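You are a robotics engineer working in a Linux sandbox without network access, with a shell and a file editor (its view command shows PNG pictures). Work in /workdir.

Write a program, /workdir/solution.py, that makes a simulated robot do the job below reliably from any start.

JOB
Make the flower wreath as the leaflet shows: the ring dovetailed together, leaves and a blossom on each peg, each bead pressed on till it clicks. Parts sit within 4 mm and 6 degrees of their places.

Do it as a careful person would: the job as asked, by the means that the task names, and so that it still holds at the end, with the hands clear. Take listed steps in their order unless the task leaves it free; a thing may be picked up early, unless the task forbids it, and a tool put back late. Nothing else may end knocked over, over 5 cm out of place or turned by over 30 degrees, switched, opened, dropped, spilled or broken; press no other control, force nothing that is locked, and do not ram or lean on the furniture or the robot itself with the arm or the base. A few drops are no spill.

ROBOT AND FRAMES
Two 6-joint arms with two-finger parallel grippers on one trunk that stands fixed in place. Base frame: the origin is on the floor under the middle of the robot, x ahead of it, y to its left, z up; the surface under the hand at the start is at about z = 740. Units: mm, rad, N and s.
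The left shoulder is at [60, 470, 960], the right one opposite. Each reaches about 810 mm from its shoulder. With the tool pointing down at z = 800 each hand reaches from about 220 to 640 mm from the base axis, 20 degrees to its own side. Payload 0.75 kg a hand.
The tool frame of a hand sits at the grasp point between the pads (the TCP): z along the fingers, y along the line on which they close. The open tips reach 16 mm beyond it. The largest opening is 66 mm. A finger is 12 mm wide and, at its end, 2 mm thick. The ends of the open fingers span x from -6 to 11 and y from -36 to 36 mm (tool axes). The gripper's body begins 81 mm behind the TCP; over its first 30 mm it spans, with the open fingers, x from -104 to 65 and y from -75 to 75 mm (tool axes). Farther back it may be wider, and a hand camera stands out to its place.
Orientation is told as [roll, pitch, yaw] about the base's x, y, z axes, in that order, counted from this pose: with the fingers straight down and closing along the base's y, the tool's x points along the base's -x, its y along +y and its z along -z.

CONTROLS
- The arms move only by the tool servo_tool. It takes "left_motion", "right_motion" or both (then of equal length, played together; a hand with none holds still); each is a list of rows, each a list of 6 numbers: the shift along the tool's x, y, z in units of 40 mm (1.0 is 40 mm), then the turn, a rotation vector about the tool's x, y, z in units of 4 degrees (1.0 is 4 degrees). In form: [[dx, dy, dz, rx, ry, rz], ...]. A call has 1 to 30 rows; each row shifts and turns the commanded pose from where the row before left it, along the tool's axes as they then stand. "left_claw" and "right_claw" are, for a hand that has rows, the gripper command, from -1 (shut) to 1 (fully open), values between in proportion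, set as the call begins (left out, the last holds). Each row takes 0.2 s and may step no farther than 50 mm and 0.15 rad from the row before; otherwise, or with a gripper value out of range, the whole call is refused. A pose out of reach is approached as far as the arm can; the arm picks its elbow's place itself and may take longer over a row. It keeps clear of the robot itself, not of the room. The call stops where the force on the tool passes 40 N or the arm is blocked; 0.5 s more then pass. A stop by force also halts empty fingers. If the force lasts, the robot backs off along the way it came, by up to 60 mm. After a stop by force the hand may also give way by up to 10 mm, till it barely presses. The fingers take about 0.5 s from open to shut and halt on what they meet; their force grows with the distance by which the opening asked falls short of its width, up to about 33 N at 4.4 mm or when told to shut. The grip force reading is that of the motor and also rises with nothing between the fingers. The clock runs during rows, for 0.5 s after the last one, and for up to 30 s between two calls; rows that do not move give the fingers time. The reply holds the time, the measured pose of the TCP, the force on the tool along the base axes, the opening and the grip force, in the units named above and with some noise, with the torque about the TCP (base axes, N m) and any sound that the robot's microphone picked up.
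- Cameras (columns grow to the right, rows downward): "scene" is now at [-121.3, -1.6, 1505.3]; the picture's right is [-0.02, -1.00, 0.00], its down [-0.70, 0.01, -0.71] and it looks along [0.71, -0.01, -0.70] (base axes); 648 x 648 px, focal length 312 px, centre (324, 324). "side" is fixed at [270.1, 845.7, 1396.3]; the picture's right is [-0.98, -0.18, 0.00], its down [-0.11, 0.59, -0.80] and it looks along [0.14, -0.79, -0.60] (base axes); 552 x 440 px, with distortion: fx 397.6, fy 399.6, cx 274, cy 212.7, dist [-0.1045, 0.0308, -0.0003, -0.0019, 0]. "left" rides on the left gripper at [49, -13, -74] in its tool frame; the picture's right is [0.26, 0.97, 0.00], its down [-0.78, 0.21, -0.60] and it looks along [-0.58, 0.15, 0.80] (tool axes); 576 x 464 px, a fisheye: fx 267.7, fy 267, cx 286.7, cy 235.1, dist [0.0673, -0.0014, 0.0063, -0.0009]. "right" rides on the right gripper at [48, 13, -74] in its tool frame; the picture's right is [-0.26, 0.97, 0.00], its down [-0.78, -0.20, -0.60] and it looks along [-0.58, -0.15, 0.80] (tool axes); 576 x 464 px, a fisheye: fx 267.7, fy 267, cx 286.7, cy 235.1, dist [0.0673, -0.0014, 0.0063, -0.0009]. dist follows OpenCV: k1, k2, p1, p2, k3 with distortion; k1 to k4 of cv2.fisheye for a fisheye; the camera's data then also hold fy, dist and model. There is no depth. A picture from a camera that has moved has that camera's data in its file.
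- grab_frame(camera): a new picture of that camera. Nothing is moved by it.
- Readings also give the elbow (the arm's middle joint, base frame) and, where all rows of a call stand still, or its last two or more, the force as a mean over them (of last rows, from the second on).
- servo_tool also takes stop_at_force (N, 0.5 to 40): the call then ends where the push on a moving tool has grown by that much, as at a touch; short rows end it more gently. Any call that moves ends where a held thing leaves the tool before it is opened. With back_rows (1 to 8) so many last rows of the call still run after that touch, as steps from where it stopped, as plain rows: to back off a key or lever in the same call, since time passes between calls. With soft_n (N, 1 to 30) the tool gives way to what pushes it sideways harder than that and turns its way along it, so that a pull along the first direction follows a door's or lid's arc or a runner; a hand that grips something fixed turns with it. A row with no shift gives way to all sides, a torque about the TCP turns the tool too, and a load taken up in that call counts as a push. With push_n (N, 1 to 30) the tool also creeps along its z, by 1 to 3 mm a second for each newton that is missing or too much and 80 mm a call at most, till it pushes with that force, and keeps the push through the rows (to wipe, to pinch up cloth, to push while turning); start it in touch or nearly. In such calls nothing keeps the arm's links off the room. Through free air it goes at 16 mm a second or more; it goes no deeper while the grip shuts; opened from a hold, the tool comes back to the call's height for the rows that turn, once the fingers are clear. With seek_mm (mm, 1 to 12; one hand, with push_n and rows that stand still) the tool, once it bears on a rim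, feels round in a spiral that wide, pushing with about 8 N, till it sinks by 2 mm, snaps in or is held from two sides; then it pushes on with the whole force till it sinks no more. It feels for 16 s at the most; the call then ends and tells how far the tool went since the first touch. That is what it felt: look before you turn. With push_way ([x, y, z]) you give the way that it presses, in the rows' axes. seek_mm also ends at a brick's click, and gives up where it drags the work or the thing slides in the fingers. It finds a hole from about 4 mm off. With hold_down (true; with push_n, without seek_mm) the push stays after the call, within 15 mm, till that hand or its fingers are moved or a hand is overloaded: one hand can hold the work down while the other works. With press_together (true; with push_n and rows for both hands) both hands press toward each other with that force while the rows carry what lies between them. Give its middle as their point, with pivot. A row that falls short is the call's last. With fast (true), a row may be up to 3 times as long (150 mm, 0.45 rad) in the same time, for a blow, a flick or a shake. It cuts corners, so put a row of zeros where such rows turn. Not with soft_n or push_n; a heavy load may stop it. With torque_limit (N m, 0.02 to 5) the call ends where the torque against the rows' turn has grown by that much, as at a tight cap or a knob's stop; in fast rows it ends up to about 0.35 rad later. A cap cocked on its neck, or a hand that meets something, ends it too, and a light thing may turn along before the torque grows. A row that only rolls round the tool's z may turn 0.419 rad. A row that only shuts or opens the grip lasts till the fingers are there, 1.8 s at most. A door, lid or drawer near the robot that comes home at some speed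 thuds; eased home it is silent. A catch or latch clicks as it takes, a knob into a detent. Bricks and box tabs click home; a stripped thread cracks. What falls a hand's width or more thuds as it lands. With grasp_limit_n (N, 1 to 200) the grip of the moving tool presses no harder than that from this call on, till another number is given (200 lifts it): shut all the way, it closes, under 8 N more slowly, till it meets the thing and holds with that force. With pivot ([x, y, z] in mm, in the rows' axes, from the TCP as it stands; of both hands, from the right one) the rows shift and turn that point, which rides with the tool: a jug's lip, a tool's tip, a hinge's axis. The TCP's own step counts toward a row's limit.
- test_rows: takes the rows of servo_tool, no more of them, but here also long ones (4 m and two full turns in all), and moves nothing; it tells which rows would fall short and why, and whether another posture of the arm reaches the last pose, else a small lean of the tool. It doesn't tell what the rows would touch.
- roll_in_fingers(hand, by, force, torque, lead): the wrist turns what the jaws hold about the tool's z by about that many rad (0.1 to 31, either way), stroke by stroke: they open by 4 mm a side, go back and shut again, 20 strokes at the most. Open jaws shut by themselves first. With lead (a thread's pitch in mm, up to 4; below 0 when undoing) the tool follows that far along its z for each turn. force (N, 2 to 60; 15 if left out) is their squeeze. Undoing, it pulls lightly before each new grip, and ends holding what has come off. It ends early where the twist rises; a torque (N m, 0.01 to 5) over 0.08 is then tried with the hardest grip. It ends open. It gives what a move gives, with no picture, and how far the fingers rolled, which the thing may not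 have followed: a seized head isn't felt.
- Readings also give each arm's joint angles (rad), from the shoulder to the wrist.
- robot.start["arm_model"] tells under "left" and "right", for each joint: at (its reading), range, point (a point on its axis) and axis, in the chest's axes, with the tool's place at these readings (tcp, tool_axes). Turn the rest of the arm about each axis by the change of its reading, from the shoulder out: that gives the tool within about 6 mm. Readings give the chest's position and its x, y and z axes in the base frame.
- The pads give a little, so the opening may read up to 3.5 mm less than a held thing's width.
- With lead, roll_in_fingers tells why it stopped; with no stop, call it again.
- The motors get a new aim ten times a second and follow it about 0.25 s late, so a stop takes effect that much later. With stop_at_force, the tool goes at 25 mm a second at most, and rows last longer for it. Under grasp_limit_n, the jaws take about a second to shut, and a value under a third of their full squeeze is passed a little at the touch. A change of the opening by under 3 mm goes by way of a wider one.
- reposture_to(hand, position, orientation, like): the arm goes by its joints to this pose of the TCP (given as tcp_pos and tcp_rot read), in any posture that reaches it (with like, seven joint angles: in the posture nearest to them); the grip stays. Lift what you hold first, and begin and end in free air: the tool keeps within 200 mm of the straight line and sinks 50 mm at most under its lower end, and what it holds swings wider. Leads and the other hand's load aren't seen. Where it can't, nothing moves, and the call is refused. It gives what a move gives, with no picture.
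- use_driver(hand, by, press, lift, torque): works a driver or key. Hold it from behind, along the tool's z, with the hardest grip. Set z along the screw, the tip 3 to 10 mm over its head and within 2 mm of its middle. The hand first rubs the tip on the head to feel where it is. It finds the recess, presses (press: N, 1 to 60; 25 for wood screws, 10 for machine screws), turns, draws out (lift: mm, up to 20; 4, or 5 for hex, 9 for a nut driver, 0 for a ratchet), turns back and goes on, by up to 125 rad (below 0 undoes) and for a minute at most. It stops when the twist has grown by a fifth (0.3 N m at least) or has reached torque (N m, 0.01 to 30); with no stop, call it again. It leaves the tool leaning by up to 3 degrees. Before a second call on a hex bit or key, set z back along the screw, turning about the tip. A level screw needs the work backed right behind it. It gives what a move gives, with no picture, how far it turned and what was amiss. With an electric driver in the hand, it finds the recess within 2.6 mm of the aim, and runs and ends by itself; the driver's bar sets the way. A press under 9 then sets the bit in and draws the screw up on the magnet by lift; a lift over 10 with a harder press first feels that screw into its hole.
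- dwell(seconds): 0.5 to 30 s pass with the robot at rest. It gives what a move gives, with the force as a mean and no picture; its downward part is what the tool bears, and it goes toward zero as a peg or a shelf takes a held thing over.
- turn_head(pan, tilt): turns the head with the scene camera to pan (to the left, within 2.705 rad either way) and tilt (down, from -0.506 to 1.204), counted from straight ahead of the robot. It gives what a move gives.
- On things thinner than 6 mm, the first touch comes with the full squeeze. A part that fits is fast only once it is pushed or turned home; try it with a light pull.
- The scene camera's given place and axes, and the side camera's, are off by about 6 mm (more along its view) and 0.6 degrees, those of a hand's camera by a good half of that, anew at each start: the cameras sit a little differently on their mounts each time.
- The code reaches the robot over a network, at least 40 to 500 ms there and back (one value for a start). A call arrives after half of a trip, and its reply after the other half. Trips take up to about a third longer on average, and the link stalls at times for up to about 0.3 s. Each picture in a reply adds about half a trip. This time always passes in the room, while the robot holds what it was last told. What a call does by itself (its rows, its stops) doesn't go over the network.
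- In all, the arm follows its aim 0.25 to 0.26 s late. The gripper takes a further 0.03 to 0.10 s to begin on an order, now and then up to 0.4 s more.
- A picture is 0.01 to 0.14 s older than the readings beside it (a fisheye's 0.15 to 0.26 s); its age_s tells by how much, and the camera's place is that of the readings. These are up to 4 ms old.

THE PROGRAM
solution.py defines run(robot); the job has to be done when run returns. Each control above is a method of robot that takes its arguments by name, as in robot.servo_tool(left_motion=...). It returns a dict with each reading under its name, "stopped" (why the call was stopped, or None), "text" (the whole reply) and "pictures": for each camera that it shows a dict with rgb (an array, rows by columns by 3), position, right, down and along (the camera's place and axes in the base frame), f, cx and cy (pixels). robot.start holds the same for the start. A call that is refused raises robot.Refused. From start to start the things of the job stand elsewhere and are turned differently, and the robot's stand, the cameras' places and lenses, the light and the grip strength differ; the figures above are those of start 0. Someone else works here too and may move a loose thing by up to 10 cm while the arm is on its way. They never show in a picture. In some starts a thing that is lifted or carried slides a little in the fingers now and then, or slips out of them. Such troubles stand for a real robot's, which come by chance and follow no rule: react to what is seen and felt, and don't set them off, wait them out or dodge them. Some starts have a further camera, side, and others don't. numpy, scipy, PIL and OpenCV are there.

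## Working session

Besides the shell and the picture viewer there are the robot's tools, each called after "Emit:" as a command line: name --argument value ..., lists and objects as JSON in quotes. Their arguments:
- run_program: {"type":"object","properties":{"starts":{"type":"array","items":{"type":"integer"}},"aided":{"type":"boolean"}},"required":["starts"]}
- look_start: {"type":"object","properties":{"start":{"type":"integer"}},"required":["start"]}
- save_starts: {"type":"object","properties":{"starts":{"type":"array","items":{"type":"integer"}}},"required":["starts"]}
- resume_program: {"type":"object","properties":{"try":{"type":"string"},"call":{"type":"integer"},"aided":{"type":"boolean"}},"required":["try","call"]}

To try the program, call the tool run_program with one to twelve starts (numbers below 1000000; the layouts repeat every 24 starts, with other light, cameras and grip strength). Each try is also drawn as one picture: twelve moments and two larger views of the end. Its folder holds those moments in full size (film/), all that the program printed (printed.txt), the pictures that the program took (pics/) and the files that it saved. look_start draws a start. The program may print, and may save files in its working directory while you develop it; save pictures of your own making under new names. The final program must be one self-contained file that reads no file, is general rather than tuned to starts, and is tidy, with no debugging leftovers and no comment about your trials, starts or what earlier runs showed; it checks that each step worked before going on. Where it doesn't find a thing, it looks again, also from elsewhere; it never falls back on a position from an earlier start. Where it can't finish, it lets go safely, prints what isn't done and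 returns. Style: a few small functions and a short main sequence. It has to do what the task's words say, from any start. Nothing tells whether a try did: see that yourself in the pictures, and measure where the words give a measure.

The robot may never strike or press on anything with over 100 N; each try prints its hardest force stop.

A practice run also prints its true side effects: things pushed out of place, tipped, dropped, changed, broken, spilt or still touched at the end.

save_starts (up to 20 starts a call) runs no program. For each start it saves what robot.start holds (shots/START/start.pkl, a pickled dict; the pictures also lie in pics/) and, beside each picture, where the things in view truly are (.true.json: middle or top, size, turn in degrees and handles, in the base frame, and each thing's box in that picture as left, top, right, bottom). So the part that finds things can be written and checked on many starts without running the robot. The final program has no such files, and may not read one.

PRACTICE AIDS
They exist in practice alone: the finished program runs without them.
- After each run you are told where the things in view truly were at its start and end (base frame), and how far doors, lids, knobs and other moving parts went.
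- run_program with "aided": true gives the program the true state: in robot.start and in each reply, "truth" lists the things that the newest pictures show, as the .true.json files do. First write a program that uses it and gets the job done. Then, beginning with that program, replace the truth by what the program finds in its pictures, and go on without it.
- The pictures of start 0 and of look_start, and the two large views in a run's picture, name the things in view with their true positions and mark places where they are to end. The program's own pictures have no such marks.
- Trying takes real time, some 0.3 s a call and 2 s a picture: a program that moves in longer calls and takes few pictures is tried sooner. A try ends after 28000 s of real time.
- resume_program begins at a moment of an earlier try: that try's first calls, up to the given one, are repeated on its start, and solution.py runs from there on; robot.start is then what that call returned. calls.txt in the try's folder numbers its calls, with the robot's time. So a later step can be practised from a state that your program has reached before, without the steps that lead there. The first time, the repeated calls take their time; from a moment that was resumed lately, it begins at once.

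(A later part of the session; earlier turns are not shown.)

```bash
cd /workdir && cat src/e_world.py
```

```text
# --------------------------------------------------------------------- where things are

class Belief:
    """One Kalman filter over the small errors of all that is estimated."""

    def __init__(self):
        self.P, self.nodes = np.zeros((0, 0)), []

    def add(self, node, covariance):
        node.span = np.arange(len(covariance)) + len(self.P)
        self.P = np.pad(self.P, (0, len(covariance)))
        self.nodes.append(node)
        self.loosen(node.span, covariance)

    def loosen(self, span, covariance):
        self.P[np.ix_(span, span)] += covariance

    def fade(self, span, kept, covariance):
        """Keeps a share of these errors and draws the remainder anew."""
        self.P[span] *= kept
        self.P[:, span] *= kept
        self.loosen(span, (1 - kept ** 2) * covariance)

    def rows(self, *terms):
        """The matrix that sums up (node, slopes) terms."""
        H = np.zeros((6, len(self.P)))
        for node, slopes in terms:
            H[:, node.span] += slopes
        return H

    def replace(self, span, H):
        """From now on these errors stand for H times the errors."""
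        self.P[span] = H @ self.P
        self.P[:, span] = self.P @ H.T

    def learn(self, H, weight, pull, noise=0):
        """Takes in a measurement of H times the errors, given in information form."""
        gain = self.P @ H.T @ inv(np.eye(6) + weight @ (H @ self.P @ H.T + noise))
        self.P -= gain @ weight @ (H @ self.P)
        self.P = (self.P + self.P.T) / 2
        for node in self.nodes:
            node.correct(gain[node.span] @ pull)


class Thing:
    """Something on the table. While an arm holds it, T counts from that arm's hand."""

    def __init__(self, kind, T):
        self.kind, self.T, self.solids, self.holder = kind, T, SHAPES[kind], None
        self.detours, self.failures, self.nudges = 0, 0, 0
        self.clicked, self.inspected, self.misfits = False, False, []
        self.size = norm(self.solids[0].outline, axis=1).max()

    def correct(self, change):
        self.T = stepped(self.T, change)

    @property
    def pose(self):
        return self.holder.hand() @ self.T if self.holder else self.T

    @property
    def at(self):
        return self.pose[:3, 3]

    @property
    def doubtful(self):
        """What looks like a bead but can never be grasped may be none."""
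        return self.kind == "bead" and self.failures > 3 and not self.clicked

    @property
    def stubborn(self):
        """After a few tries a part is left as it sits on its peg."""
        return self.nudges > 3


NUDGE, SHOVE = spread(1.5, 0.7, 1, 1.5), spread(10, 4, 7, 20)
FLAT = np.array([1, 1, 0.01, 0.01, 0.01, 1])


def reach_of(covariance):
    return 2.5 * np.sqrt(covariance[0, 0] + covariance[1, 1])


class World:
    """The things on the table, and the cameras that keep track of them.

    wreath holds the parts that sit in their places, by kind and number round the ring.
    """

    def __init__(self, robot):
        self.robot, self.belief = robot, Belief()
        self.head = Head(robot, self.belief)
        self.arms = [Arm(robot, self.belief, side) for side in ("left", "right")]
        self.boards, self.parts, self.fixtures = [], [], []
        self.middle, self.wreath, self.lost = np.zeros(2), {}, set()

    def of_kind(self, kind):
        return [thing for thing in self.boards + self.parts + self.fixtures if thing.kind == kind]

    def ground(self, points, parts=()):
        """The height of table, mat, tray or one of these parts under the points."""
        heights = [TABLE + (board.solids[0].beside(apply(inv(board.T), points)) < 5) * board.solids[0].high
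                   for board in self.boards]
        heights += [(solid.beside(apply(inv(part.T), points)) < 0) * (part.at[2] + solid.high)
                    for part in parts for solid in part.solids if type(solid) is Plate]
        return np.max(heights, axis=0)

    def seen_from(self, camera, thing):
        """How the errors shift the thing against the camera."""
        terms = [] if thing.holder else [(camera, -adjoint(inv(thing.T) @ camera.eye()) @ camera.slopes())]
        return self.belief.rows((thing, np.eye(6)), *terms)

    def enter(self, kind, T, camera):
        """Adds a thing that the camera shows about at T."""
        thing = Thing(kind, T)
        (self.parts if kind in SETS else self.boards).append(thing)
        self.belief.add(thing, spread(60, 10, 8, 30))
        sight = unit(apply(inv(T), camera.eye()[:3, 3]))
        blur = spread(2, 2, 90, 4)
        blur[:3, :3] += np.outer(sight, sight) * (25 if kind in SETS else 1e4)
        self.belief.learn(self.seen_from(camera, thing), inv(blur), np.zeros(6))
        return thing

    def level(self, thing, z, doubt=0.3):
        """The thing is known to lie flat at this height."""
        weight = inv(spread(1e4, doubt, doubt / 2, 1e4))
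        self.belief.learn(self.belief.rows((thing, np.eye(6))), weight, weight @ step_to(thing.T, flat(thing.T, z)))

    def shake(self, things, covariance):
        """The things may have moved as one body, about the first of them."""
        slopes = np.vstack([adjoint(inv(thing.T) @ things[0].T) for thing in things])
        self.belief.loosen(np.concatenate([thing.span for thing in things]), slopes @ covariance @ slopes.T)

    def attach(self, thing, arm):
        self.belief.replace(thing.span, self.seen_from(arm, thing))
        thing.T, thing.holder, arm.held = inv(arm.hand()) @ thing.T, arm, thing
        self.shake([thing], spread(1.5, 1, 3, 3))

    def detach(self, arm):
        thing = arm.held
        thing.T, thing.holder, arm.held = thing.pose, None, None
        thing.inspected, thing.misfits = False, []
        self.inherit(thing, arm)

    def inherit(self, thing, camera):
        """The thing's pose was known against the camera alone, so it takes on the camera's errors."""
        slopes = adjoint(inv(thing.T) @ camera.eye()) @ camera.slopes()
        self.belief.replace(thing.span, self.belief.rows((thing, np.eye(6)), (camera, slopes)))

    def anchor(self, arm):
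        """The first look of a hand's camera: at its own fingers, the felt's colour and the boards."""
        view, hand = arm.view(), arm.hand()
        if not arm.find_fingers(view):
            return False
        view.T = arm.eye()
        arm.hide_hand(view)
        view.cast = self.felt_colour(view)
        turns = radians(grid([-14] * 3, [14] * 3, 2).reshape(-1, 3))
        errors = hand @ np.array([pose(turn=-turn) for turn in turns]) @ inv(hand)
        scores = sum(view.contrast(board.solids[0], errors @ board.T) for board in self.boards)
        arm.learn_hand(np.r_[0, 0, 0, turns[scores.argmax()]], spread(14, 14, 1.5, 1.5))
        if sum(self.measure(board, arm, view, NUDGE / 100) for board in 2 * self.boards) < 3:
            self.belief.loosen(arm.span, arm.DOUBT)
            return False
        self.belief.loosen(arm.span, 0.01 * arm.DOUBT)
        view.cast = arm.cast = self.felt_colour(view)
        self.study(arm, view)
        return True

    def look(self, arm, *wanted):
        """Takes a picture with the hand and gives the things that it shows. The wanted are sought harder."""
        view = arm.view()
        arm.hide_hand(view)
        return self.study(arm, view, wanted)

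    def expect(self, arm, thing):
        seen = self.look(arm, thing)
        if thing not in seen:
            self.miss(thing)
        return seen

    def miss(self, thing):
        self.lost.add(thing)
        raise Trouble(f"the {thing.kind} does not show where it was")

    def ring(self):
        return {k: thing for (kind, k), thing in self.wreath.items() if LAYERS[kind] == 0}

    def neighbours(self, thing):
        """The segments that are dovetailed to the thing."""
        ring = self.ring()
        return [ring[j % 6] for k in ring if ring[k] is thing for j in (k - 1, k + 1) if j % 6 in ring]

    def stack(self, k):
        """Segment number k and the parts that sit on it, from below."""
        return [thing for (_, j), thing in self.wreath.items() if j == k]

    def loose(self):
        return [thing for thing in self.parts if thing not in self.wreath.values()]

    def lacking(self):
        """The kinds of which too few are known."""
        return {kind for kind in SETS if sum(not thing.doubtful for thing in self.of_kind(kind)) < SETS[kind]}

    def jolt(self):
        """A touch may have shifted the wreath, each of its parts, and what the hands hold."""
        if self.wreath:
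            self.shake(list(self.wreath.values()), spread(0.8, 0, 0, 0.4))
        for stack in map(self.stack, self.ring()):
            self.shake(stack, spread(0.3, 0.02, 0.02, 0.4) / len(stack) ** 2)
            for thing in stack[1:]:
                self.shake([thing], spread(0.07, 0.02, 0.02, 0.3 if thing.kind == "leaf" else 1))
        for arm in self.arms:
            if arm.held:
                self.shake([arm.held], spread(0.2, 0.3, 1.5, 0.3))

    def unsettle(self, thing, covariance):
        """The thing has moved. If it is a part of the wreath, then most likely the whole wreath has."""
        if thing in self.wreath.values():
            in_ring = LAYERS[thing.kind] == 0
            self.shake_wreath(thing, covariance * (1, 1, 0, 0, 0, in_ring))
            covariance = NUDGE * FLAT / 10 + (0 if in_ring else covariance * (0, 0, 0.3, 0.3, 0.3, 1))
        self.shake([thing], covariance)

    def shake_wreath(self, part, covariance):
        self.shake(sorted(self.wreath.values(), key=lambda other: other is not part), covariance)

    def join(self, thing, k):
        """The thing sits in place number k now. On a peg, it shows where that is."""
        self.wreath[thing.kind, k] = thing
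        if thing.kind in SYMMETRY:
            peg, weight = inv(thing.T) @ self.ring()[k].T, np.diag([4.0, 4, 0, 0, 0, 0])
            H = self.belief.rows((thing, np.eye(6)), (self.ring()[k], -adjoint(peg)))
            self.belief.learn(H, weight, weight[:, :3] @ peg[:3, 3])

    def study(self, arm, view, wanted=()):
        """Measures the things in a picture, the nearest first, and seeks lacking ones. Gives those found."""
        view.T = arm.eye()
        self.hide_leaflet(view)
        eye, seen = view.T[:3, 3], set()
        things = sorted(self.parts + self.boards, key=lambda thing: (thing in self.boards, norm(thing.at - eye)))
        things = [thing for thing in things if thing in wanted or unit(eye - thing.at)[2] > 0.4]
        beads = {thing for thing in wanted if thing.kind == "bead" and not thing.holder}
        for thing in things + things:
            if thing not in seen | beads and self.measure(thing, arm, view):
                seen.add(thing)
        built = [thing for thing in things if thing in self.wreath.values() and thing.kind != "bead"]
        for thing in (*wanted, *built[:3]):
            if thing not in seen | beads and (thing in wanted or seen.isdisjoint(built)):
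                seen |= {thing} if self.measure(thing, arm, view, SHOVE) else set()
        for k, segment in self.ring().items():
            if (k + 1) % 6 in self.ring() and not seen.isdisjoint(built):
                self.measure_seam(segment, self.ring()[(k + 1) % 6], arm, view)
        seen |= {bead for bead in beads if self.measure_bead(bead, arm, view)}
        self.lost -= seen
        return seen | (set() if arm.held else self.discover(arm, view))

    def hide_leaflet(self, view):
        for leaflet in self.of_kind("leaflet"):
            cv2.fillPoly(view.blind, [np.int32(view.pixels(at_height(leaflet.solids[0].rim * 0.86, 0), leaflet.T))], 1)

    def covers(self, thing):
        """The solids that may hide the thing, with their poses."""
        at = thing.at
        return [(solid, other.pose) for other in self.parts
                if other is not thing and norm(other.at - at) < thing.size + other.size + (90 if other.holder else 30)
                for solid in other.solids]

    def guesses(self, thing, view, reach):
        """Poses from which to seek a thing that may be this far from its estimate."""
        T, twins = thing.pose, [other.at for other in self.of_kind(thing.kind) if other is not thing]
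        found, joined = [], self.neighbours(thing)
        if reach > 7 and view.shown_share(thing.solids[0], T) > 0.5:
            places = search(view, thing.kind, T[:2, 3] - reach, T[:2, 3] + reach, T[2, 3], 2)
            found = [place for score, place in places if score > 0.2 and all(norm(at - place[:3, 3]) > 12 for at in twins)]
        if reach > 7 and thing.holder:
            found += [thing.holder.hand() @ pose((0, 0, slide), (0, swing, 0)) @ thing.T
                      for slide in (0, 4) for swing in np.arange(-0.6, 0.7, 0.12)]
        if joined or thing.kind == "bead":
            middle = (-RING * bool(joined), 0, 0)
            found = [pose(apply(place, middle) - apply(T, middle)) @ T for place in found]
        if len(joined) == 1:
            found += [T @ round_ring(angle) for angle in (-0.1, -0.05, 0.05, 0.1)]
        return [None] + found

    def fit(self, thing, view, doubt, slack):
        """The thing's best match in the picture. A part of the wreath counts as moved only on clear evidence."""
        T, covers, in_ring = thing.pose, self.covers(thing), thing in self.ring().values()
        free = FLAT if in_ring else 1
        guesses = self.guesses(thing, view, reach_of(doubt + slack))
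        fit = best_fit(view, thing.solids, T, doubt + (NUDGE + slack) * free, covers, guesses, slack.any() and not in_ring)
        if thing in self.wreath.values():
            still = Fit(view, thing.solids, T, doubt + NUDGE * free / 20, covers)
            return fit if fit.merit > max(40, 1.1 * still.merit + 10) else still
        return fit

    def measure(self, thing, arm, view, slack=0 * NUDGE):
        """Fits the thing to the picture and learns from that. slack is how far it may have moved."""
        view.T, T = arm.eye(), thing.pose
        shown = view.shown_share(thing.solids[0], T)
        if shown < 0.15:
            return False
        H = self.seen_from(arm, thing)
        doubt = H @ self.belief.P @ H.T
        reach = reach_of(doubt + slack)
        twin = min((norm(other.at - T[:3, 3]) for other in self.of_kind(thing.kind) if other is not thing), default=1e3)
        if reach > 7 and not slack.any() and (shown < 0.5 or twin < 1.3 * reach):
            return False
        fit = self.fit(thing, view, doubt, slack)
        if fit.hits < 18 or fit.share < (0.45 if thing.kind in ("mat", "tray", "bead") else 0.68 if reach > 7 else 0.6):
            return False
        noise = spread(1.5, 3, 0.7, 0.4) if thing in self.boards else spread(0.15, 0.25, 0.4, 0.15)
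        sight = apply(inv(T), view.T[:3, 3])
        if thing.kind == "bead":
            noise = spread(0.3, 0.3, 60, 60) + np.pad(np.outer(sight, sight) / 25, (0, 3))
        elif thing in self.parts:
            noise *= max(1, norm(sight) / 130) ** 4
        if fit.step @ fit.weight @ solve(np.eye(6) + (doubt + noise) @ fit.weight, fit.step) > 30:
            if thing in self.wreath.values() and fit.merit < 40:
                return False
            self.unsettle(thing, NUDGE + slack)
        self.belief.learn(H, fit.weight, fit.pull, noise)
        return True

    def measure_seam(self, segment, following, arm, view):
        """The ring's outline is alike all round, so its seams have to tell how it is turned."""
        view.T = arm.eye()
        slide = find_seam(view, segment.T, [(solid, segment.T) for solid in segment.solids] + self.covers(segment))
        if slide is not None:
            seam = segment.T @ raised(round_ring(pi / 6), BOARD.high)
            H = sum(adjoint(inv(seam) @ part.T) @ self.seen_from(arm, part) for part in (segment, following)) / 2
            if slide ** 2 > 9 * (H[1] @ self.belief.P @ H[1] + 0.3):
                turn = step_to(np.eye(4), round_ring(0.01 / RING)) * 100 * slide
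                self.shake_wreath(segment, np.outer(turn, turn))
            weight = np.diag([0, 5.0, 0, 0, 0, 0])
            self.belief.learn(H, weight, weight[1] * slide)

    def measure_bead(self, bead, arm, view):
        """Finds a loose bead afresh, and which way up it lies. What it rests on gives its height."""
        view.T, at = arm.eye(), bead.at
        eye, twins = view.T[:3, 3], [other.at for other in self.of_kind("bead") if other is not bead]
        places = [T[:3, 3] for score, T in search(view, "bead", at[:2] - 30, at[:2] + 30, at[2], 3) if score > 0.4
                  and all(norm(twin - T[:3, 3]) > min(10, norm(at - T[:3, 3])) for twin in twins)]
        if not places:
            return False
        at = min(places, key=lambda place: norm(place - at))
        if unit(eye - at)[2] > 0.8 and norm(eye - at) < 175 and view.shown_share(BEAD, pose(at)) == 1:
            bead.misfits.append(bead_misfits(view, at) + 0.09 * (tilt_of(BEAD_LIES) > 0))
        lie = BEAD_LIES[np.mean(bead.misfits, 0).argmin() if bead.misfits else 0]
        fit = Fit(view, [BEAD], pose(at) @ lie, spread(4, 4, 1, 1), self.covers(bead), pose(at) @ lie)
        if fit.hits < 16:
            return False
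        at, flats = fit.T[:3, 3], [part for part in self.parts if not part.holder]
        for _ in range(2):
            height = self.ground(at[None], flats)[0] + bead_height(tilt_of(lie))
            at = eye + (at - eye) * (height - eye[2]) / (at - eye)[2]
        bead.T = pose(at) @ lie
        self.belief.fade(bead.span, 0, spread(0.5, 0.5, 1, 1))
        self.inherit(bead, arm)
        return True

    def sightings(self, view, low, high):
        """Gives, the clearest first, the kind and the pose of what may be a lacking part in the picture."""
        layers = {LAYERS[kind] for kind in self.lacking()}
        found = [(score, kind, T) for kind in SETS if LAYERS[kind] in layers
                 for score, T in search(view, kind, low, high, RESTING[kind], SETS[kind] + 2)]
        for score, kind, T in sorted(found, key=lambda one: -one[0]):
            if score > (0.36, 0.45, 0.45, 0.55)[LAYERS[kind]] and kind in self.lacking() and self.is_new(kind, T, view):
                yield kind, T

    def is_new(self, kind, T, view):
        """Whether no known part of that shape lies on the line of sight to T."""
        eye, gap = view.T[:3, 3], 0.65 * np.ptp(SHAPES[kind][0].outline, axis=0).min()
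        return all(norm(np.cross(other.at - eye, unit(T[:3, 3] - eye))) > gap
                   for other in self.parts if LAYERS[other.kind] == LAYERS[kind])

    def discover(self, arm, view):
        """Enters the lacking parts whose outlines the picture shows beyond doubt. Gives them."""
        view.T, new = arm.eye(), set()
        eye = view.T[:3, 3]
        for kind, T in self.sightings(view, *np.clip([eye[:2] - 250, eye[:2] + 250], *PARTS_AREA)):
            if unit(eye - T[:3, 3])[2] > 0.6 and view.shown_share(SHAPES[kind][0], T) > 0.7:
                prior = spread(3, 3, 1, 1) if kind == "bead" else spread(8, 10, 8, 8)
                fit = best_fit(view, SHAPES[kind], T, prior, self.covers(Thing(kind, T)), [None, T], thorough=True)
                if fit.share > (0.45 if kind == "bead" else 0.72) and fit.hits > 20 and self.is_new(kind, fit.T, view):
                    thing = self.enter(kind, fit.T, arm)
                    (self.measure_bead if kind == "bead" else self.measure)(thing, arm, view)
                    new.add(thing)
        return new

    def survey(self, pan, tilt):
        """Finds the mat, the trays and the leaflet with the head camera. Tells whether it did."""
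        self.robot.turn_head(pan=pan, tilt=tilt)
        view = self.head.view()
        table = view.pixels(at_height(grid((300, -700), (680, 700), 8)[:, np.r_[:12, -12:0]], TABLE))
        view.cast = np.median(chroma(sample(view.rgb, table)), (0, 1)) - HUES["table"]
        score, mat = search(view, "mat", *BOARDS_AREA, TABLE, 1)[0]
        if score < 0.3:
            return False
        self.level(self.enter("mat", mat, self.head), TABLE)
        for side in (1, -1):
            beside = mat[:2, 3] + (0, 330 * side)
            tray = search(view, "tray", beside - 80, beside + 80, TABLE, 1)[0][1]
            self.level(self.enter("tray", tray, self.head), TABLE)
        view.cast = self.head.cast = self.felt_colour(view)
        back = mat[:2, 3] + (240, 0)
        foot = search(view, "foot", back - (40, 150), back + (60, 150), TABLE, 1)[0][1]
        self.fixtures.append(Thing("leaflet", foot @ pose((-20, 0, 0), (0, -pi / 3, 0)) @ pose((150, 0, 0))))
        return True

    def mark_stands(self):
        """Adds to the trays the stands, on which the felt parts lie level, and the row of stands for the beads."""
        shelved = [thing for thing in self.parts if thing.kind in SYMMETRY and abs(thing.at[2] - RESTING[thing.kind]) < 4]
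        for thing in shelved:
            self.level(thing, RESTING[thing.kind])
        for tray in self.of_kind("tray"):
            places = [apply(inv(tray.T), thing.at)[:2] for thing in shelved]
            places += [(x, 124) for x in range(-120, 121, 60) if tray.at[1] > self.boards[0].at[1]]
            tray.solids = SHAPES["tray"] + [Plate(disc(7, at), 10, 24) for at in places if abs(at[1]) < 150]

    def felt_colour(self, view):
        points = at_height(grid((-100, -90), (100, 90), 6), 10).reshape(-1, 3)
        pixels = np.vstack([view.pixels(points, tray.T) for tray in self.of_kind("tray")])
        colours = chroma(sample(view.rgb, pixels[view.shows(pixels)]))
        return np.median(colours[norm(colours - np.median(colours, 0), axis=1) < 0.12], 0)
```

```bash
cd /workdir && cat src/f_plan.py src/h_main.py
```

```text
# ----------------------------------------------------------------------------- planning

# Where a part can be held: a frame whose x runs from finger to finger, the width there, and a penalty.
HOLDS = {
    "bow": [(raised(round_ring(radians(angle)), 3), 42, abs(angle) / 30) for angle in (-12, 12, -22, 22)],
    "segment": [(raised(round_ring(radians(angle)), 3), 42, abs(angle) / 30) for angle in (0, -11, 11, -22, 22)]
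               + [(pose((0, 0, 16), k * pi / 4 * UP), 6, 20) for k in range(4)],
    "leaf": [(about("z", pi / 2), 20.4, 0)] + [(pose((x, 0, 0), pi / 2 * UP), 44.5, 0.7) for x in (-27, 27)],
    "bead": [(pose((0, 0, -2.5), (k + 4) * pi / 8 * UP), 16, 0) for k in range(8)],
    **{hue: [(spin @ pose((2.5, 0, -1.3)), 50, 0) for spin in spins(hue)] for hue in BLOSSOM_ORDER},
}
LEANS = radians([-42, -32, -22, -11, 0, 11, 21, 30, 37])
FINGER_GAP = 4.5
DETOUR = 9.0
Move = collections.namedtuple("Move", "cost arm thing grasp width goal")


def tipped(thing, T):
    return thing.kind == "bead" and tilt_of(T) > 0.8


def grasps(thing, T, ground):
    """All grasps of a thing that lies at T: the hand's poses in its frame, the widths and the penalties."""
    frame, holds, found = np.eye(4), HOLDS[thing.kind], []
    if tipped(thing, T):
        frame, holds = about("y", -tilt_of(T)), holds[:1] + [(hold, width, 25) for hold, width, _ in holds[1:]]
    for (hold, width, penalty), side, lean in itertools.product(holds, (-1, 1), LEANS):
        slant = np.sin(lean)
        lift = max(2.5 * abs(slant), min(0, ground - T[2, 3]) + 0.5 + 5 * abs(slant) - hold[2, 3])
        tips = pose((-4 * slant * (thing.kind in SYMMETRY), 0, lift), (0, lean, 0))
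        found.append((frame @ hold @ about("z", side * pi / 2) @ tips @ DOWN, width, penalty + 4 * (lean - 0.15) ** 2))
    return [np.array(column) for column in zip(*found)]


def hand_points(width):
    """Points on all that the fingers sweep as they shut on this width, and round the gripper's body."""
    finger = np.array([(x, y, -back) for back in (0, 4, 9, 15, 22, 30, 40, 55, 70)
                       for x in np.linspace(-5 - back / 3, 5 + back / 4, 4)
                       for y in (back / 10, FINGER_GAP + 1.7 + 0.45 * back)])
    body = [(x, y, z) for x, z, half in ((-112, -112, 30), (-90, -114, 30), (-35, -90, 80), (25, -90, 80),
                                         (60, -72, 30), (75, -86, 30)) for y in np.arange(-half, half + 1, 10)]
    return np.vstack(both_fingers(finger, width) + [body])


def clearance(world, points, things):
    """For each row of points, how near it comes to the table or one of the things. Height counts more."""
    room = 3 * (points[..., 2] - TABLE).min(1)
    low, high = points.min(1), points.max(1)
    for thing in things:
        near = norm(np.clip(thing.at, low, high) - thing.at, axis=1) < thing.size + 15
        if near.any():
            local = apply(inv(thing.T), points[near])
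            for solid in thing.solids:
                distance = np.maximum(solid.beside(local), 3 * (local[..., 2] - solid.high))
                room[near] = np.minimum(room[near], distance.min(1))
    return room


def effort(world, arm, thing, hands, widths, among=True):
    """What it costs to hold the thing with each of these hand poses; infinite where that cannot be done."""
    shape, hands = hands.shape[:-2], hands.reshape(-1, 4, 4)
    cost, widths = arm.strain(hands), np.broadcast_to(widths, shape).ravel()
    others = [other for other in world.boards + world.fixtures + world.parts if other is not thing]
    for width in set(widths[np.isfinite(cost)]) if among else ():
        alike = np.flatnonzero(np.isfinite(cost) & (widths == width))
        for some in np.array_split(alike, 1 + len(alike) // 1000):
            room = clearance(world, apply(hands[some], hand_points(width)), others)
            cost[some] += np.where(room > -1, 4 * np.exp(-room.clip(-1) / 1.2), np.inf)
    return cost.reshape(shape)


def blindness(world, thing, goals, hands):
    """For each goal and grasp of a segment, how badly the camera would show the joints to be made."""
    costs = np.zeros((len(goals), len(hands)))
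    ring = [segment.at for segment in world.ring().values() if thing.solids[0] is BOARD and segment is not thing]
    ahead = {way: apply(inv(hands), joint(way))[..., 0].mean(1) for way in (-1, 1)}
    for cost, goal in zip(costs, goals if ring else ()):
        ways = [way for way in (-1, 1) if norm(ring - (goal @ round_ring(way * pi / 3))[:3, 3], axis=1).min() < 12]
        if len(ways) == 1:
            cost += np.interp(ahead[ways[0]], (-30, -5, 5, 35, 52, 62), (14, 7, 0, 0.5, 4.5, 14))
        elif ways:
            cost += np.interp(np.maximum(*ahead.values()), (10, 28, 40, 52, 62), (8, 0, 0.5, 2.5, 14))
    return costs


def put_effort(world, arm, thing, turned, hands, widths, among):
    """What it costs to put the thing down, for each goal, each of its like turns and each grasp."""
    return (1.5 * effort(world, arm, thing, raised(turned, 2)[:, :, None] @ hands, widths, among)
            + blindness(world, thing, turned[:, 0], hands)[:, None])


def like_turns(thing, goals):
    """For each goal the poses that are as good."""
    places = np.array([pose(goal[:3, 3]) for goal in goals])[:, None]
    return places @ spins(thing.kind) @ inv(places) @ np.array(goals)[:, None]


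def direct_moves(world, thing, goals, among=True):
    """For each goal the cheapest way to carry the thing there in one grasp.

    With among the hand keeps clear of what lies about the goals now. Each failure varies the choice.
    """
    leaves = [leaf for leaf in world.of_kind("leaf") if leaf.at[2] < thing.at[2] - 2]
    hands, widths, penalties = grasps(thing, thing.T, world.ground(thing.at[None], leaves)[0])
    penalties += min(thing.failures, 3) * np.random.default_rng(thing.failures).uniform(-1, 1, len(hands))
    turned = like_turns(thing, goals)
    costs = np.full((len(goals), 2, turned.shape[1], len(hands)), np.inf)
    for side, arm in enumerate(world.arms):
        pick = penalties + effort(world, arm, thing, thing.T @ hands, widths)
        good = np.isfinite(pick)
        if good.any():
            costs[:, side][..., good] = pick[good] + put_effort(world, arm, thing, turned, hands[good], widths[good], among)
    best = [np.unravel_index(cost.argmin(), cost.shape) for cost in costs]
    return [Move(cost.min(), world.arms[side], thing, hands[k], widths[k], goal[spin])
            for cost, goal, (side, spin, k) in zip(costs, turned, best)]


def free_spots(world, thing, for_long=False):
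    """Level poses on the mat or a tray with room round the thing; for_long, clear of the ring's place too."""
    places = at_height(grid((326, -400), (660, 600), 22).reshape(-1, 2), TABLE)
    places[:, 2] = world.ground(places) - thing.solids[0].low
    yaws = np.arange(0, 2 * pi / len(spins(thing.kind)) - 0.01, pi / 6)
    spots = np.array([pose(at, yaw * UP) for at in places for yaw in yaws])
    rim = thing.solids[0].rim[::5]
    points = apply(spots, at_height(np.vstack([disc(24), rim + 12 * unit(rim), rim / 2]), thing.solids[0].low))
    step = world.ground(points) - points[..., 2]
    others = [other for other in world.boards + world.fixtures + world.parts if other is not thing]
    good = (step[:, :16].min(1) > -1) & (step.max(1) < 1) & (points[:, 0, 2] > TABLE + 1)
    if for_long:
        good &= abs(norm(points[..., :2] - world.middle, axis=-1) - RING).min(1) > 38
    return spots[good][clearance(world, points[good] + 5 * UP, others) > 6]


def move_aside(world, thing, goals, for_long=False):
    """The cheapest move to a free spot from which the thing can go on to one of the goals."""
    spots = free_spots(world, thing, for_long)
    if tipped(thing, thing.T):
        return turn_bead(world, thing, spots)
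    hands, widths, penalties = grasps(thing, np.eye(4), thing.solids[0].low)
    ends = {arm: penalties + put_effort(world, arm, thing, like_turns(thing, goals), hands, widths, not for_long).min((0, 1))
            for arm in world.arms}
    for among in (False, True):
        onward = [(ends[arm] + effort(world, arm, thing, spots[:, None] @ hands, widths, among)).min(1) for arm in ends]
        moves = direct_moves(world, thing, spots, among)
        order = np.argsort(np.min(onward, axis=0).clip(0, 3 * DETOUR) + [move.cost / 2 for move in moves])
        spots = spots[order[:24]]
    return moves[order[0]]


def turn_bead(world, bead, spots):
    """The move that brings a tipped bead as near to upright as one grasp allows."""
    spots = spots[::1 + len(spots) // 40]
    moves = [move for tilt in (0.1, 0.3, 0.5, pi / 2, 2) if tilt < tilt_of(bead.T) + 0.3
             for move in direct_moves(world, bead, raised(spots, bead_height(tilt) - bead_height(0)) @ about("y", tilt))]
    return min(moves, key=lambda move: move.cost + 15 * tilt_of(move.goal))


def direct_costs(world, things, goals):
    """A table of what it costs to bring each thing to each goal; a detour is the dearest way."""
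    return np.reshape([min(move.cost, DETOUR) for thing in things for move in direct_moves(world, thing, goals, False)],
                      (-1, len(goals)))


def choose(world, things, goals, blockers):
    """The one of these like things that should go to the first goal, when the others go to the other goals."""
    costs = direct_costs(world, things, goals)
    costs[:, 0] += [norm(thing.at[:2] - world.middle) / 200 + thing.failures ** 2 - 6 * (thing in blockers) - 1000
                    for thing in things]
    return things[linear_sum_assignment(costs.T)[1][0]]


def nearest_spot(world, arm):
    """A free spot for what the arm holds, which it reaches with little effort."""
    thing = arm.held
    lie = about("y", tilt_of(thing.pose) * tipped(thing, thing.pose))
    spots = like_turns(thing, free_spots(world, thing) @ lie).reshape(-1, 4, 4)
    costs = arm.strain(spots @ inv(thing.T)) + norm(spots[:, :3, 3] - thing.at, axis=1) / 100
    some = np.argsort(costs)[:100]
    return spots[some[np.argmin(costs[some] + effort(world, arm, thing, raised(spots[some], 2) @ inv(thing.T), arm.opening))]]


def plan_ring(world):
    """The bow's pose that leaves the least awkward work, and the number of the place to fill last."""
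    mat = world.of_kind("mat")[0]
    world.middle = apply(mat.T, (-40, np.clip(-mat.at[1], -8, 8), 0))[:2]
    places = [pose((*world.middle, MAT), radians(10 * k) * UP) @ pose((RING, 0, 0)) for k in range(36)]
    total = np.zeros(36)
    for kind in SETS:
        costs = direct_costs(world, world.of_kind(kind), [place @ SEATS[kind] for place in places])
        for turn in range(36):
            table = costs[:, (turn + 6 * np.array(PLACES[kind])) % 36]
            total[turn] += table[linear_sum_assignment(table)].sum()
    bow = places[total.argmin()]
    hands, _, penalties = grasps(Thing("segment", pose()), pose(), 0)
    return bow, min(PLACES["segment"], key=lambda k: (
        penalties + world.arms[0].strain(bow @ round_ring(k * pi / 3) @ hands)).min())


def gap_in(ring, k):
    """The pose that the neighbours ask of segment number k."""
    poses = [ring[(k + way) % 6].T @ round_ring(-way * pi / 3) for way in (-1, 1) if (k + way) % 6 in ring]
    return flat(stepped(poses[0], step_to(poses[0], poses[-1]) / 2), MAT)


def seat_of(ring, kind, k):
    """The pose that the ring asks of the part of this kind at place number k."""
    return gap_in(ring, k) if LAYERS[kind] == 0 else flat(ring[k].T, MAT) @ SEATS[kind]


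def misfit(thing, seat):
    """How far the thing lies beside the seat and above it, and how far it is turned from it."""
    off, period = inv(seat) @ thing.pose, 2 * pi / len(spins(thing.kind))
    return norm(off[:2, 3]), off[2, 3], abs((yaw_of(off) + period / 2) % period - period / 2)


def sits(thing, seat):
    """Whether the thing rests in this place, and a bead only once it has clicked."""
    beside, above, twist = misfit(thing, seat)
    if thing.kind == "bead":
        return thing.clicked and beside < 30
    level = tilt_of(thing.pose) < (0.045 if thing.solids[0] is BOARD else 0.09)
    return beside < 3.5 and abs(above) < 2.9 and twist < 0.08 and level


def in_place(world, thing, k):
    """Whether the thing sits where it belongs at place number k. The bow alone just lies level on the ring's line."""
    ring = world.ring()
    if LAYERS[thing.kind]:
        return sits(thing, seat_of(ring, thing.kind, k))
    beside = [j % 6 for j in (k - 1, k + 1) if j % 6 in ring]
    if thing.kind == "bow" and not beside:
        return sits(thing, flat(thing.T, MAT)) and norm(apply(thing.T, (-RING, 0, 0))[:2] - world.middle) < 20
    return any(sits(thing, gap_in({j: ring[j]}, k)) for j in beside)


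def in_the_way(world, kind, goal, things):
    """Those of the things that lie on this place or where the fingers need room."""
    solid = SHAPES[kind][0]
    points = apply(flat(goal, MAT), at_height(np.vstack([solid.widened(10), solid.rim, solid.rim / 2]), 2))[None]
    return [thing for thing in things if clearance(world, points, [thing])[0] < 7]
# ------------------------------------------------------------------------------ the job

def leads(world, last):
    """Gives places to look for lacking parts: the last known, what the head sees, then all over the table."""
    yield from last
    make_way(world, None)
    view = world.head.view()
    world.hide_leaflet(view)
    yield from (T[:3, 3] for _, T in world.sightings(view, *PARTS_AREA))
    sweep = at_height(grid((-150, -400), (210, 680), 180) + world.boards[0].at[:2], TABLE)
    yield from sweep.transpose(1, 0, 2).reshape(-1, 3)[::-1]


def gather(world, kinds, last=()):
    """Looks about until no part of these kinds is lacking, or all places are tried."""
    places = enumerate(leads(world, last))
    while world.lacking() & set(kinds) and (place := next(places, None)):
        turn, at = place
        world.look(inspect(world, at, 110, -np.sign(at[1]) * (0.5, 2.2, -1)[turn % 3]))


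def find_again(world, thing):
    """Seeks a thing that did not show where it was thought to be."""
    at = np.r_[thing.at[:2], TABLE]
    if thing in world.wreath.values():
        if any(thing in world.look(inspect(world, at, 100, heading), thing) for heading in (0, 1.5, -1.5)):
            return
        if len(world.ring()) == 6 and LAYERS[thing.kind] == 0 or thing.clicked:
            return
        strike_off(world, thing)
    world.parts.remove(thing)
    gather(world, [thing.kind], [at] * 3)
    for found in world.of_kind(thing.kind):
        found.failures += thing.failures * (norm(found.at - thing.at) < 15)


def strike_off(world, thing):
    """The thing, and what sits on it, no longer counts as a part of the wreath."""
    for (kind, k), part in list(world.wreath.items())[::-1]:
        if thing in world.stack(k) and LAYERS[kind] >= LAYERS[thing.kind]:
            del world.wreath[kind, k]


def recover(world):
    """Gets the hands free and clear after a mishap, and finds what has gone astray."""
    for arm in world.arms:
        if arm.held and arm.opening < 1.4:
            world.lost.add(arm.held)
            world.detach(arm)
        if arm.held and arm.held.clicked:
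            let_go(world, arm, arm.held.pose)
        if not arm.parked:
            travel(world, arm, arm.hand())
            arm.reposture(arm.joints_for(raised(arm.hand(), 15)))
        if arm.held:
            set_down(world, arm, nearest_spot(world, arm))
    while world.lost:
        find_again(world, world.lost.pop())


def attempt(action, world, *arguments):
    """Tells whether the action went through. After a mishap it makes ready for another try."""
    for turn in range(5):
        try:
            recover(world) if turn else action(world, *arguments)
            return turn == 0
        except Trouble as trouble:
            print(f"Mishap: {trouble}.")
    return False


def check_wreath(world):
    """Has a fresh look at parts that seem to have left their places, and strikes off those that have."""
    for (kind, k), thing in list(world.wreath.items())[::-1]:
        locked = kind == "bead" or LAYERS[kind] == 0 and len(world.ring()) == 6
        if thing in world.stack(k) and not (locked or thing.stubborn or in_place(world, thing, k)):
            world.unsettle(thing, NUDGE)
            world.expect(inspect(world, thing.at, 70), thing)
            if not in_place(world, thing, k):
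                strike_off(world, thing)


def review(world):
    """Looks the whole wreath over from two sides."""
    for side in (1, -1):
        world.jolt()
        world.look(inspect(world, apply(world.ring()[0].T, (-RING, 0, 0)) + (0, 60 * side, 0), 90, -side * pi / 2, world.arms[0]))
    check_wreath(world)


def straighten(world, thing, k):
    """Turns and lowers a part that is on its peg, but awry. Lifting it off might take the segment along."""
    thing.nudges += 1
    twist = misfit(thing, seat_of(world.ring(), thing.kind, k))[2]
    handle(world, direct_moves(world, thing, [thing.T])[0], settle, k, lift=5 * (thing.kind == "leaf" and twist > 0.3))


def open_places(world, kind, bow):
    """About where the parts of this kind that are still loose will go, by number."""
    bow = world.wreath["bow", 0].T if ("bow", 0) in world.wreath else bow
    return {k: bow @ round_ring(k * pi / 3) @ SEATS[kind] for k in PLACES[kind] if (kind, k) not in world.wreath}


def advance(world, kind, k, bow):
    """Does the next thing toward getting a part of this kind into place number k."""
    ring, things = world.ring(), [thing for thing in world.loose() if thing.kind == kind]
    for thing in things:
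        on_peg = LAYERS[kind] > 0 and misfit(thing, ring[k].T)[0] < 3.5
        if in_place(world, thing, k) or on_peg and thing.stubborn:
            world.join(thing, k)
            return check_wreath(world)
        if on_peg and not tipped(thing, thing.T):
            return straighten(world, thing, k)
    if all(thing.doubtful for thing in things):
        gather(world, [kind])
        for thing in things:
            thing.failures -= 2 * (kind in world.lacking())
        return
    goal = seat_of(ring, kind, k) if k or {1, 5} & set(ring) else bow
    blockers = in_the_way(world, kind, goal, world.loose())
    thing = choose(world, things, [goal] + [T for j, T in open_places(world, kind, bow).items() if j != k], blockers)
    first = next((other for other in blockers if other is not thing), thing)
    if first.kind == "bead" and not first.misfits and not first.inspected:
        first.inspected = True
        return world.expect(inspect(world, first.at, 50), first)
    if first is not thing:
        goals = list(open_places(world, first.kind, bow).values()) or [goal]
        return lay_down(world, move_aside(world, first, goals, for_long=True))
    move = direct_moves(world, thing, [goal])[0]
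    if tipped(thing, thing.T) or move.cost > DETOUR * (1 + thing.detours):
        thing.detours += not tipped(thing, thing.T)
        return lay_down(world, move_aside(world, thing, [goal]))
    if goal is bow:
        return lay_down(world, move)
    if LAYERS[kind] == 0:
        return handle(world, move, dovetail, k)
    return handle(world, move, thread, k, SEATS[kind] @ inv(goal) @ move.goal)


def steps_left(world, last=5):
    """The places that are still empty, in the leaflet's order. The ring is closed at number last."""
    steps = [("bow", 0)] + [("segment", k) for k in (*range(1, last), *range(5, last - 1, -1))]
    steps += [(kind, k) for layer in (["leaf"] * 5, BLOSSOM_ORDER, ["bead"] * 5) for k, kind in enumerate(layer, 1)]
    return [step for step in steps if step not in world.wreath]


def look_round(world):
    """Finds the boards with the head and the parts with the hands."""
    if not world.fixtures:
        make_way(world, None)
        if not any(world.survey(pan, tilt) for pan, tilt in ((0.1, 0.5), (0.1, 0.8), (-0.2, 0.65))):
            raise Trouble("the head does not see the mat")
    for arm in world.arms[::-1]:
        get_bearings(world, arm)
    gather(world, SETS)
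    world.mark_stands()


def build(world):
    """Works through the leaflet's steps until a last look finds all in place, or a step will not go."""
    bow, last = plan_ring(world)
    tries = collections.Counter()
    while (steps := steps_left(world, last)) and tries[steps[0]] < 20:
        tries[steps[0]] += 1
        attempt(advance, world, *steps[0], bow)
        if not steps_left(world):
            attempt(review, world)


def report(world):
    awry = [(kind, k) for (kind, k), thing in world.wreath.items() if not in_place(world, thing, k)]
    for kind, k in steps_left(world) + awry:
        print(f"Not done: the {kind} at place {k}, counted round the ring from the bow.")


def run(robot):
    world = World(robot)
    if any(attempt(look_round, world) for _ in range(3)):
        build(world)
    attempt(recover, world)
    attempt(make_way, world, None)
    report(world)
```

```bash
cd /workdir && cat dev/lg.sh; cat dev/debug.py; cat dev/sub.py
```

```text
#!/bin/bash
# lg.sh RUN START [b|-] [t0] [t1]
f=/workdir/runs/$(printf %03d $1)_start$2/log.txt
g() { sed "s/'_run_module_as_main', //;s/'_run_code', //" $f | awk -v a=${1:-0} -v b=${2:-99999} '($1+0>=a && $1+0<=b) || $1+0==0' | cut -c1-150; }
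if [ "$3" = b ]; then g $4 $5 | grep -v "look#[0-9]* [lrh] [a-z0-9 ]* [0-9.]*s$\|line_up\|sink n\|grip \| rel \|STEP\|ENGAGED\| level \|fingers True\|  press \|unsettle"
else g $4 $5 | grep -v "look#[0-9]* [lrh] [a-z0-9 ]* [0-9.]*s$"; fi
import pickle as _pk, time as _time, traceback as _tb, zlib as _zl
np.set_printoptions(precision=1,suppress=True,linewidth=200)
_G=dict(clock=0,pic=0,calls=0,truth=None,snaps=[],moves=[],fits=[],world=None)
_out=open('log.txt','w');_print=print
def print(*a): str(a[0]).startswith('Mishap') or _print(*a,file=_out,flush=True)
def _say(*a): print('%4.0f'%_G['clock'],*a)
def _f(T): return '(%.1f %.1f %.1f y%.1f t%.1f)'%(*T[:3,3],np.degrees(yaw_of(T)),np.degrees(tilt_of(T)))
def _s(s): return '[%.1f %.1f %.1f|%.1f %.1f %.1f]'%(*s[:3],*np.degrees(s[3:]))
def _name(t):
    w=_G['world'];return t.kind[:2]+str((w.of_kind(t.kind)+[t]).index(t))
class _Robot:
    def __init__(s,r): s.r=r;s.start=r.start;s.Refused=r.Refused
    def __getattr__(s,n):
        def call(**k):
            o=getattr(s.r,n)(**k);_G['calls']+=1;_G['clock']=o.get('clock',_G['clock']);_G['truth']=o.get('truth');_G['reply']=o
            if n=='grab_frame': _G['pic']+=1;_G['meta']={a:b for a,b in o['pictures'][k['camera']].items() if a!='rgb'}
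            if _G['clock']>_CAP: raise RuntimeError('time cap')
            if o.get('stopped'): _say('STOPPED',o['stopped'])
            for l in o['text'].split('\n'):
                if (n!='grab_frame' or 'heard' in l) and not l.startswith(('left_','right_','clock','chest','head pan','left joints allow','right joints allow','stops so far')): _say('TEXT',l[:150])
            return o
        return call
def _state(w,P=True):
    return dict(P=_zl.compress(np.triu(w.belief.P).tobytes(),1) if P else None,n=len(w.belief.P),things=[(t.kind,t.T.copy(),t.holder.side if t.holder else None,getattr(t,'span',None),g,{k:(v.copy() if k=='misfits' else v) for k,v in vars(t).items() if k not in('T','solids','holder','span','views')}) for g in('boards','parts','fixtures') for t in getattr(w,g)],
        cams=[{k:(v.copy() if hasattr(v,'copy') else v) for k,v in vars(a).items() if k not in('robot','belief','held')} for a in [w.head]+w.arms],middle=getattr(w,'middle',None),extra=dict(wreath={k:_name(t) for k,t in w.wreath.items()}))
def _wrap(owner,name,after=None,before=None):
    g=globals()
    if not owner and name not in g: return
    f=getattr(owner,name) if owner else g[name]
    def h(*a,**k):
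        if before: before(*a,**k)
        r=f(*a,**k)
        if after: after(r,*a,**k)
        return r
    if owner: setattr(owner,name,h)
    else: g[name]=h
def _pre_study(w,cam,view,wanted=()): _G['pre']=_state(w);_G['t']=_time.process_time()
def _post_study(seen,w,cam,view,wanted=()):
    _G['snaps'].append(dict(pic=_G['pic'],meta=_G['meta'],cam=getattr(cam,'side','head'),pre=_G['pre'],post=_state(w,False),wanted=[_name(t) for t in wanted],seen=[_name(t) for t in seen],truth=_G['truth'],call=_G['calls']))
    _say(' look#%d'%_G['pic'],getattr(cam,'side','head')[0],' '.join(sorted(_name(t) for t in seen)),*['MISS '+_name(t) for t in wanted if t not in seen],'%.1fs'%(_time.process_time()-_G['t']))
_wrap(World,'study',_post_study,_pre_study)
_wrap(World,'__init__',lambda r,w,*a:_G.update(world=w))
_wrap(World,'survey',lambda r,w,*a:_say('survey',r and _f(w.boards[0].T)))
_wrap(World,'discover',lambda r,w,*a:r and _G.get('planned') and _say('NEW',*[_name(t)+_f(t.T) for t in r]))
_wrap(None,'gather',lambda r,w,*a:_say('gathered, lacking',w.lacking()),lambda w,*a:_say('GATHER',w.lacking()))
_wrap(None,'strike_off',None,lambda w,t:_say('STRIKE',_name(t),_f(t.T)))
_wrap(World,'unsettle',None,lambda w,t,c:t in w.parts and (c[0,0]>50 or t in w.wreath.values()) and _say('  unsettle',_name(t),'%.0f'%c[0,0]**.5))
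_wrap(Arm,'find_fingers',lambda r,a,v:_say('fingers',r,_s(step_to(a.given_mount,(a.mounts or [a.mount])[-1]))))
def _pre_follow(a,path,*x,**k): _G['mv']=dict(side=a.side,q0=a.q.copy(),c0=a.command.copy(),trim=a.trim.copy(),goal=path[-1].copy(),n=len(path),free=k.get('free',True),by=[f.name for f in _tb.extract_stack() if f.name not in('h','glide','_pre_follow')][-2:],t=_G['clock'])
def _post_follow(r,a,*x,**k):
    if _G.get('press') is not None: _say('  press',a.hand()[:3,3]-_G['press'][:3,3],np.degrees(step_to(_G['press'],a.hand())[3:]),'F',_G['reply'].get(a.side+'_ft_force'),'w',a.opening)
    _G['moves'].append(dict(_G['mv'],q=a.q.copy(),c=a.command.copy(),force=_G['reply'].get(a.side+'_ft_force'),moment=_G['reply'].get(a.side+'_moment')))
_wrap(Arm,'follow',_post_follow,_pre_follow)
_wrap(Arm,'grip',lambda r,a,o:_say(' grip %.1f -> %.1f'%(o,a.opening)))
_wrap(None,'plan_ring',lambda r,w:_G.update(planned=1) or _say('ring',_f(r[0]),r[1],'errors',[np.degrees(a.errors[:6]) for a in w.arms]))
_wrap(None,'grasp',None,lambda w,m:_say('PICK call',_G['calls'],_name(m.thing),m.arm.side,'cost %.1f w%.0f'%(m.cost,m.width),_f(m.thing.T),'lean %.0f'%np.degrees(np.arcsin((m.thing.T@m.grasp)[2,0])),'at',m.grasp[:3,3],'to',_f(m.goal)))
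def _pre_line(*a,**k): _G['c']=_G['calls']
_wrap(None,'line_up',lambda r,a,h,t,p=((0,0,0),),*x,**k:_say(' line_up','n',_G['calls']-_G['c'],'off %.2f %.1f'%offset(a.hand(),h,p),r[:2,3]),_pre_line)
_wrap(None,'sink',lambda r,a,h,*x,**k:_say(' sink n',_G['calls']-_G['c'],'off %.2f %.1f'%offset(a.hand(),h)),_pre_line)
_wrap(None,'advance',None,lambda w,kind,k,b:_G.get('step')!=(kind,k) and (_G.update(step=(kind,k)) or _say('STEP',kind,k)))
_MAXT=8
def _trouble(s,t):
    Exception.__init__(s,t);_say('TROUBLE',t[:110],[f.name for f in _tb.extract_stack() if f.name not in('h','run','attempt','<module>','_trouble','main','_run_module_as_main','_run_code')][-5:]);_G['troubles']=_G.get('troubles',0)+1;_G['eng']=_G['press']=None
    if _G['troubles']>_MAXT: raise RuntimeError('too many troubles')
Trouble.__init__=_trouble
_wrap(None,'engage',lambda *a,**k:(_G.update(eng=None),_say(' ENGAGED')),lambda w,a,fs:_G.update(eng=(a,fs)))
def _post_look(r,w,arm,*x):
    if _G.get('eng') and arm.held:
        a,fs=_G['eng'];_say('   rel',*[_s(np.r_[(apply(D,f.points)-f.points).mean(0),step_to(np.eye(4),D)[3:]]) for f in fs for D in [inv(f.seat(0))@a.held.pose]],'j3 %.2f'%a.q[2])
_wrap(World,'look',_post_look)
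def _post_go(r,w,arm,goal):
    t=_G['go'];ring=w.ring();c=[(norm(s[:3]),k,s) for k,g in ring.items() if g is not t for sp in spins(t.kind) for S in ([round_ring(pi/3),round_ring(-pi/3)] if t.kind=='segment' else [SEATS[t.kind]]) for s in [step_to(g.T@S@sp,t.T)] if abs(s[5])<pi/len(spins(t.kind))+.01 and norm(s[:3])<20]
    _say('PUT',_name(t),_f(t.T),*['%d%s'%(k,_s(s)) for _,k,s in c])
_wrap(None,'let_go',_post_go,lambda w,a,g:_G.update(go=a.held,eng=None))
def _post_bead(r,w,b,c,v): _G.get('planned') and _say(' bead',_name(b),r,_f(b.T),*['%.2f'%(m[0]-m[1:].min()) for m in b.misfits])
_wrap(World,'measure_bead',_post_bead)
def _pre_level(w,t,z,*a):
    if _G.get('planned'): _say(' level',_name(t),'%.1f t%.1f'%(t.at[2]-z,np.degrees(tilt_of(t.T))))
_wrap(World,'level',None,_pre_level)
_wrap(None,'press_home',lambda r,w,a:_G.update(press=None) or _say('PRESSED',a.held.clicked,_f(a.held.pose)),lambda w,a:_G.update(press=a.hand()) or _say('PRESS call',_G['calls'],_f(a.held.pose)))
_wrap(None,'straighten',None,lambda w,t,k:_say('STRAIGHTEN',_name(t)))
_wrap(None,'report',lambda r,w:_say('FINAL',*['%s%d %.1f %.1f %.0f;'%(kind[:2],k,m[0],m[1],np.degrees(m[2])) for (kind,k),t in w.wreath.items() if len(w.ring())>1 for m in [misfit(t,seat_of(w.ring(),kind,k))] if kind!='bead' and (m[0]>1.8 or abs(m[1])>1.8 or m[2]>.04)]))
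_CAP=1900
_run=run
def run(robot):
    try: _run(_Robot(robot))
    except Exception: print(_tb.format_exc()[-900 if 'time cap' not in _tb.format_exc() and 'many troub' not in _tb.format_exc() else -20:])
    _say('END calls',_G['calls'],'pics',_G['pic'],'cpu %.0f'%_time.process_time())
    _pk.dump(dict(snaps=_G['snaps'],moves=_G['moves'],npic=_G['pic']),open('log.pkl','wb'))
def sub(f,a,b):
    import glob
    f=glob.glob('/workdir/src/'+f+'*.py')[0] if len(f)==1 else '/workdir/'+f
    s=open(f).read();assert s.count(a)==1,(f,s.count(a),a);open(f,'w').write(s.replace(a,b))
def redef(f,name,new):
    """replaces a def (top level or method) by new text"""
    import glob,ast
    f=glob.glob('/workdir/src/'+f+'*.py')[0];L=open(f).read().split('\n')
    n=[x for x in ast.walk(ast.parse('\n'.join(L))) if isinstance(x,(ast.FunctionDef,ast.ClassDef)) and x.name==name];assert len(n)==1,(name,len(n))
    a,b=n[0].lineno-1,n[0].end_lineno
    if not new.strip():
        while b<len(L) and not L[b].strip(): b+=1
    L[a:b]=new.strip('\n').split('\n') if new.strip() else [];open(f,'w').write('\n'.join(L).rstrip('\n')+'\n')
```

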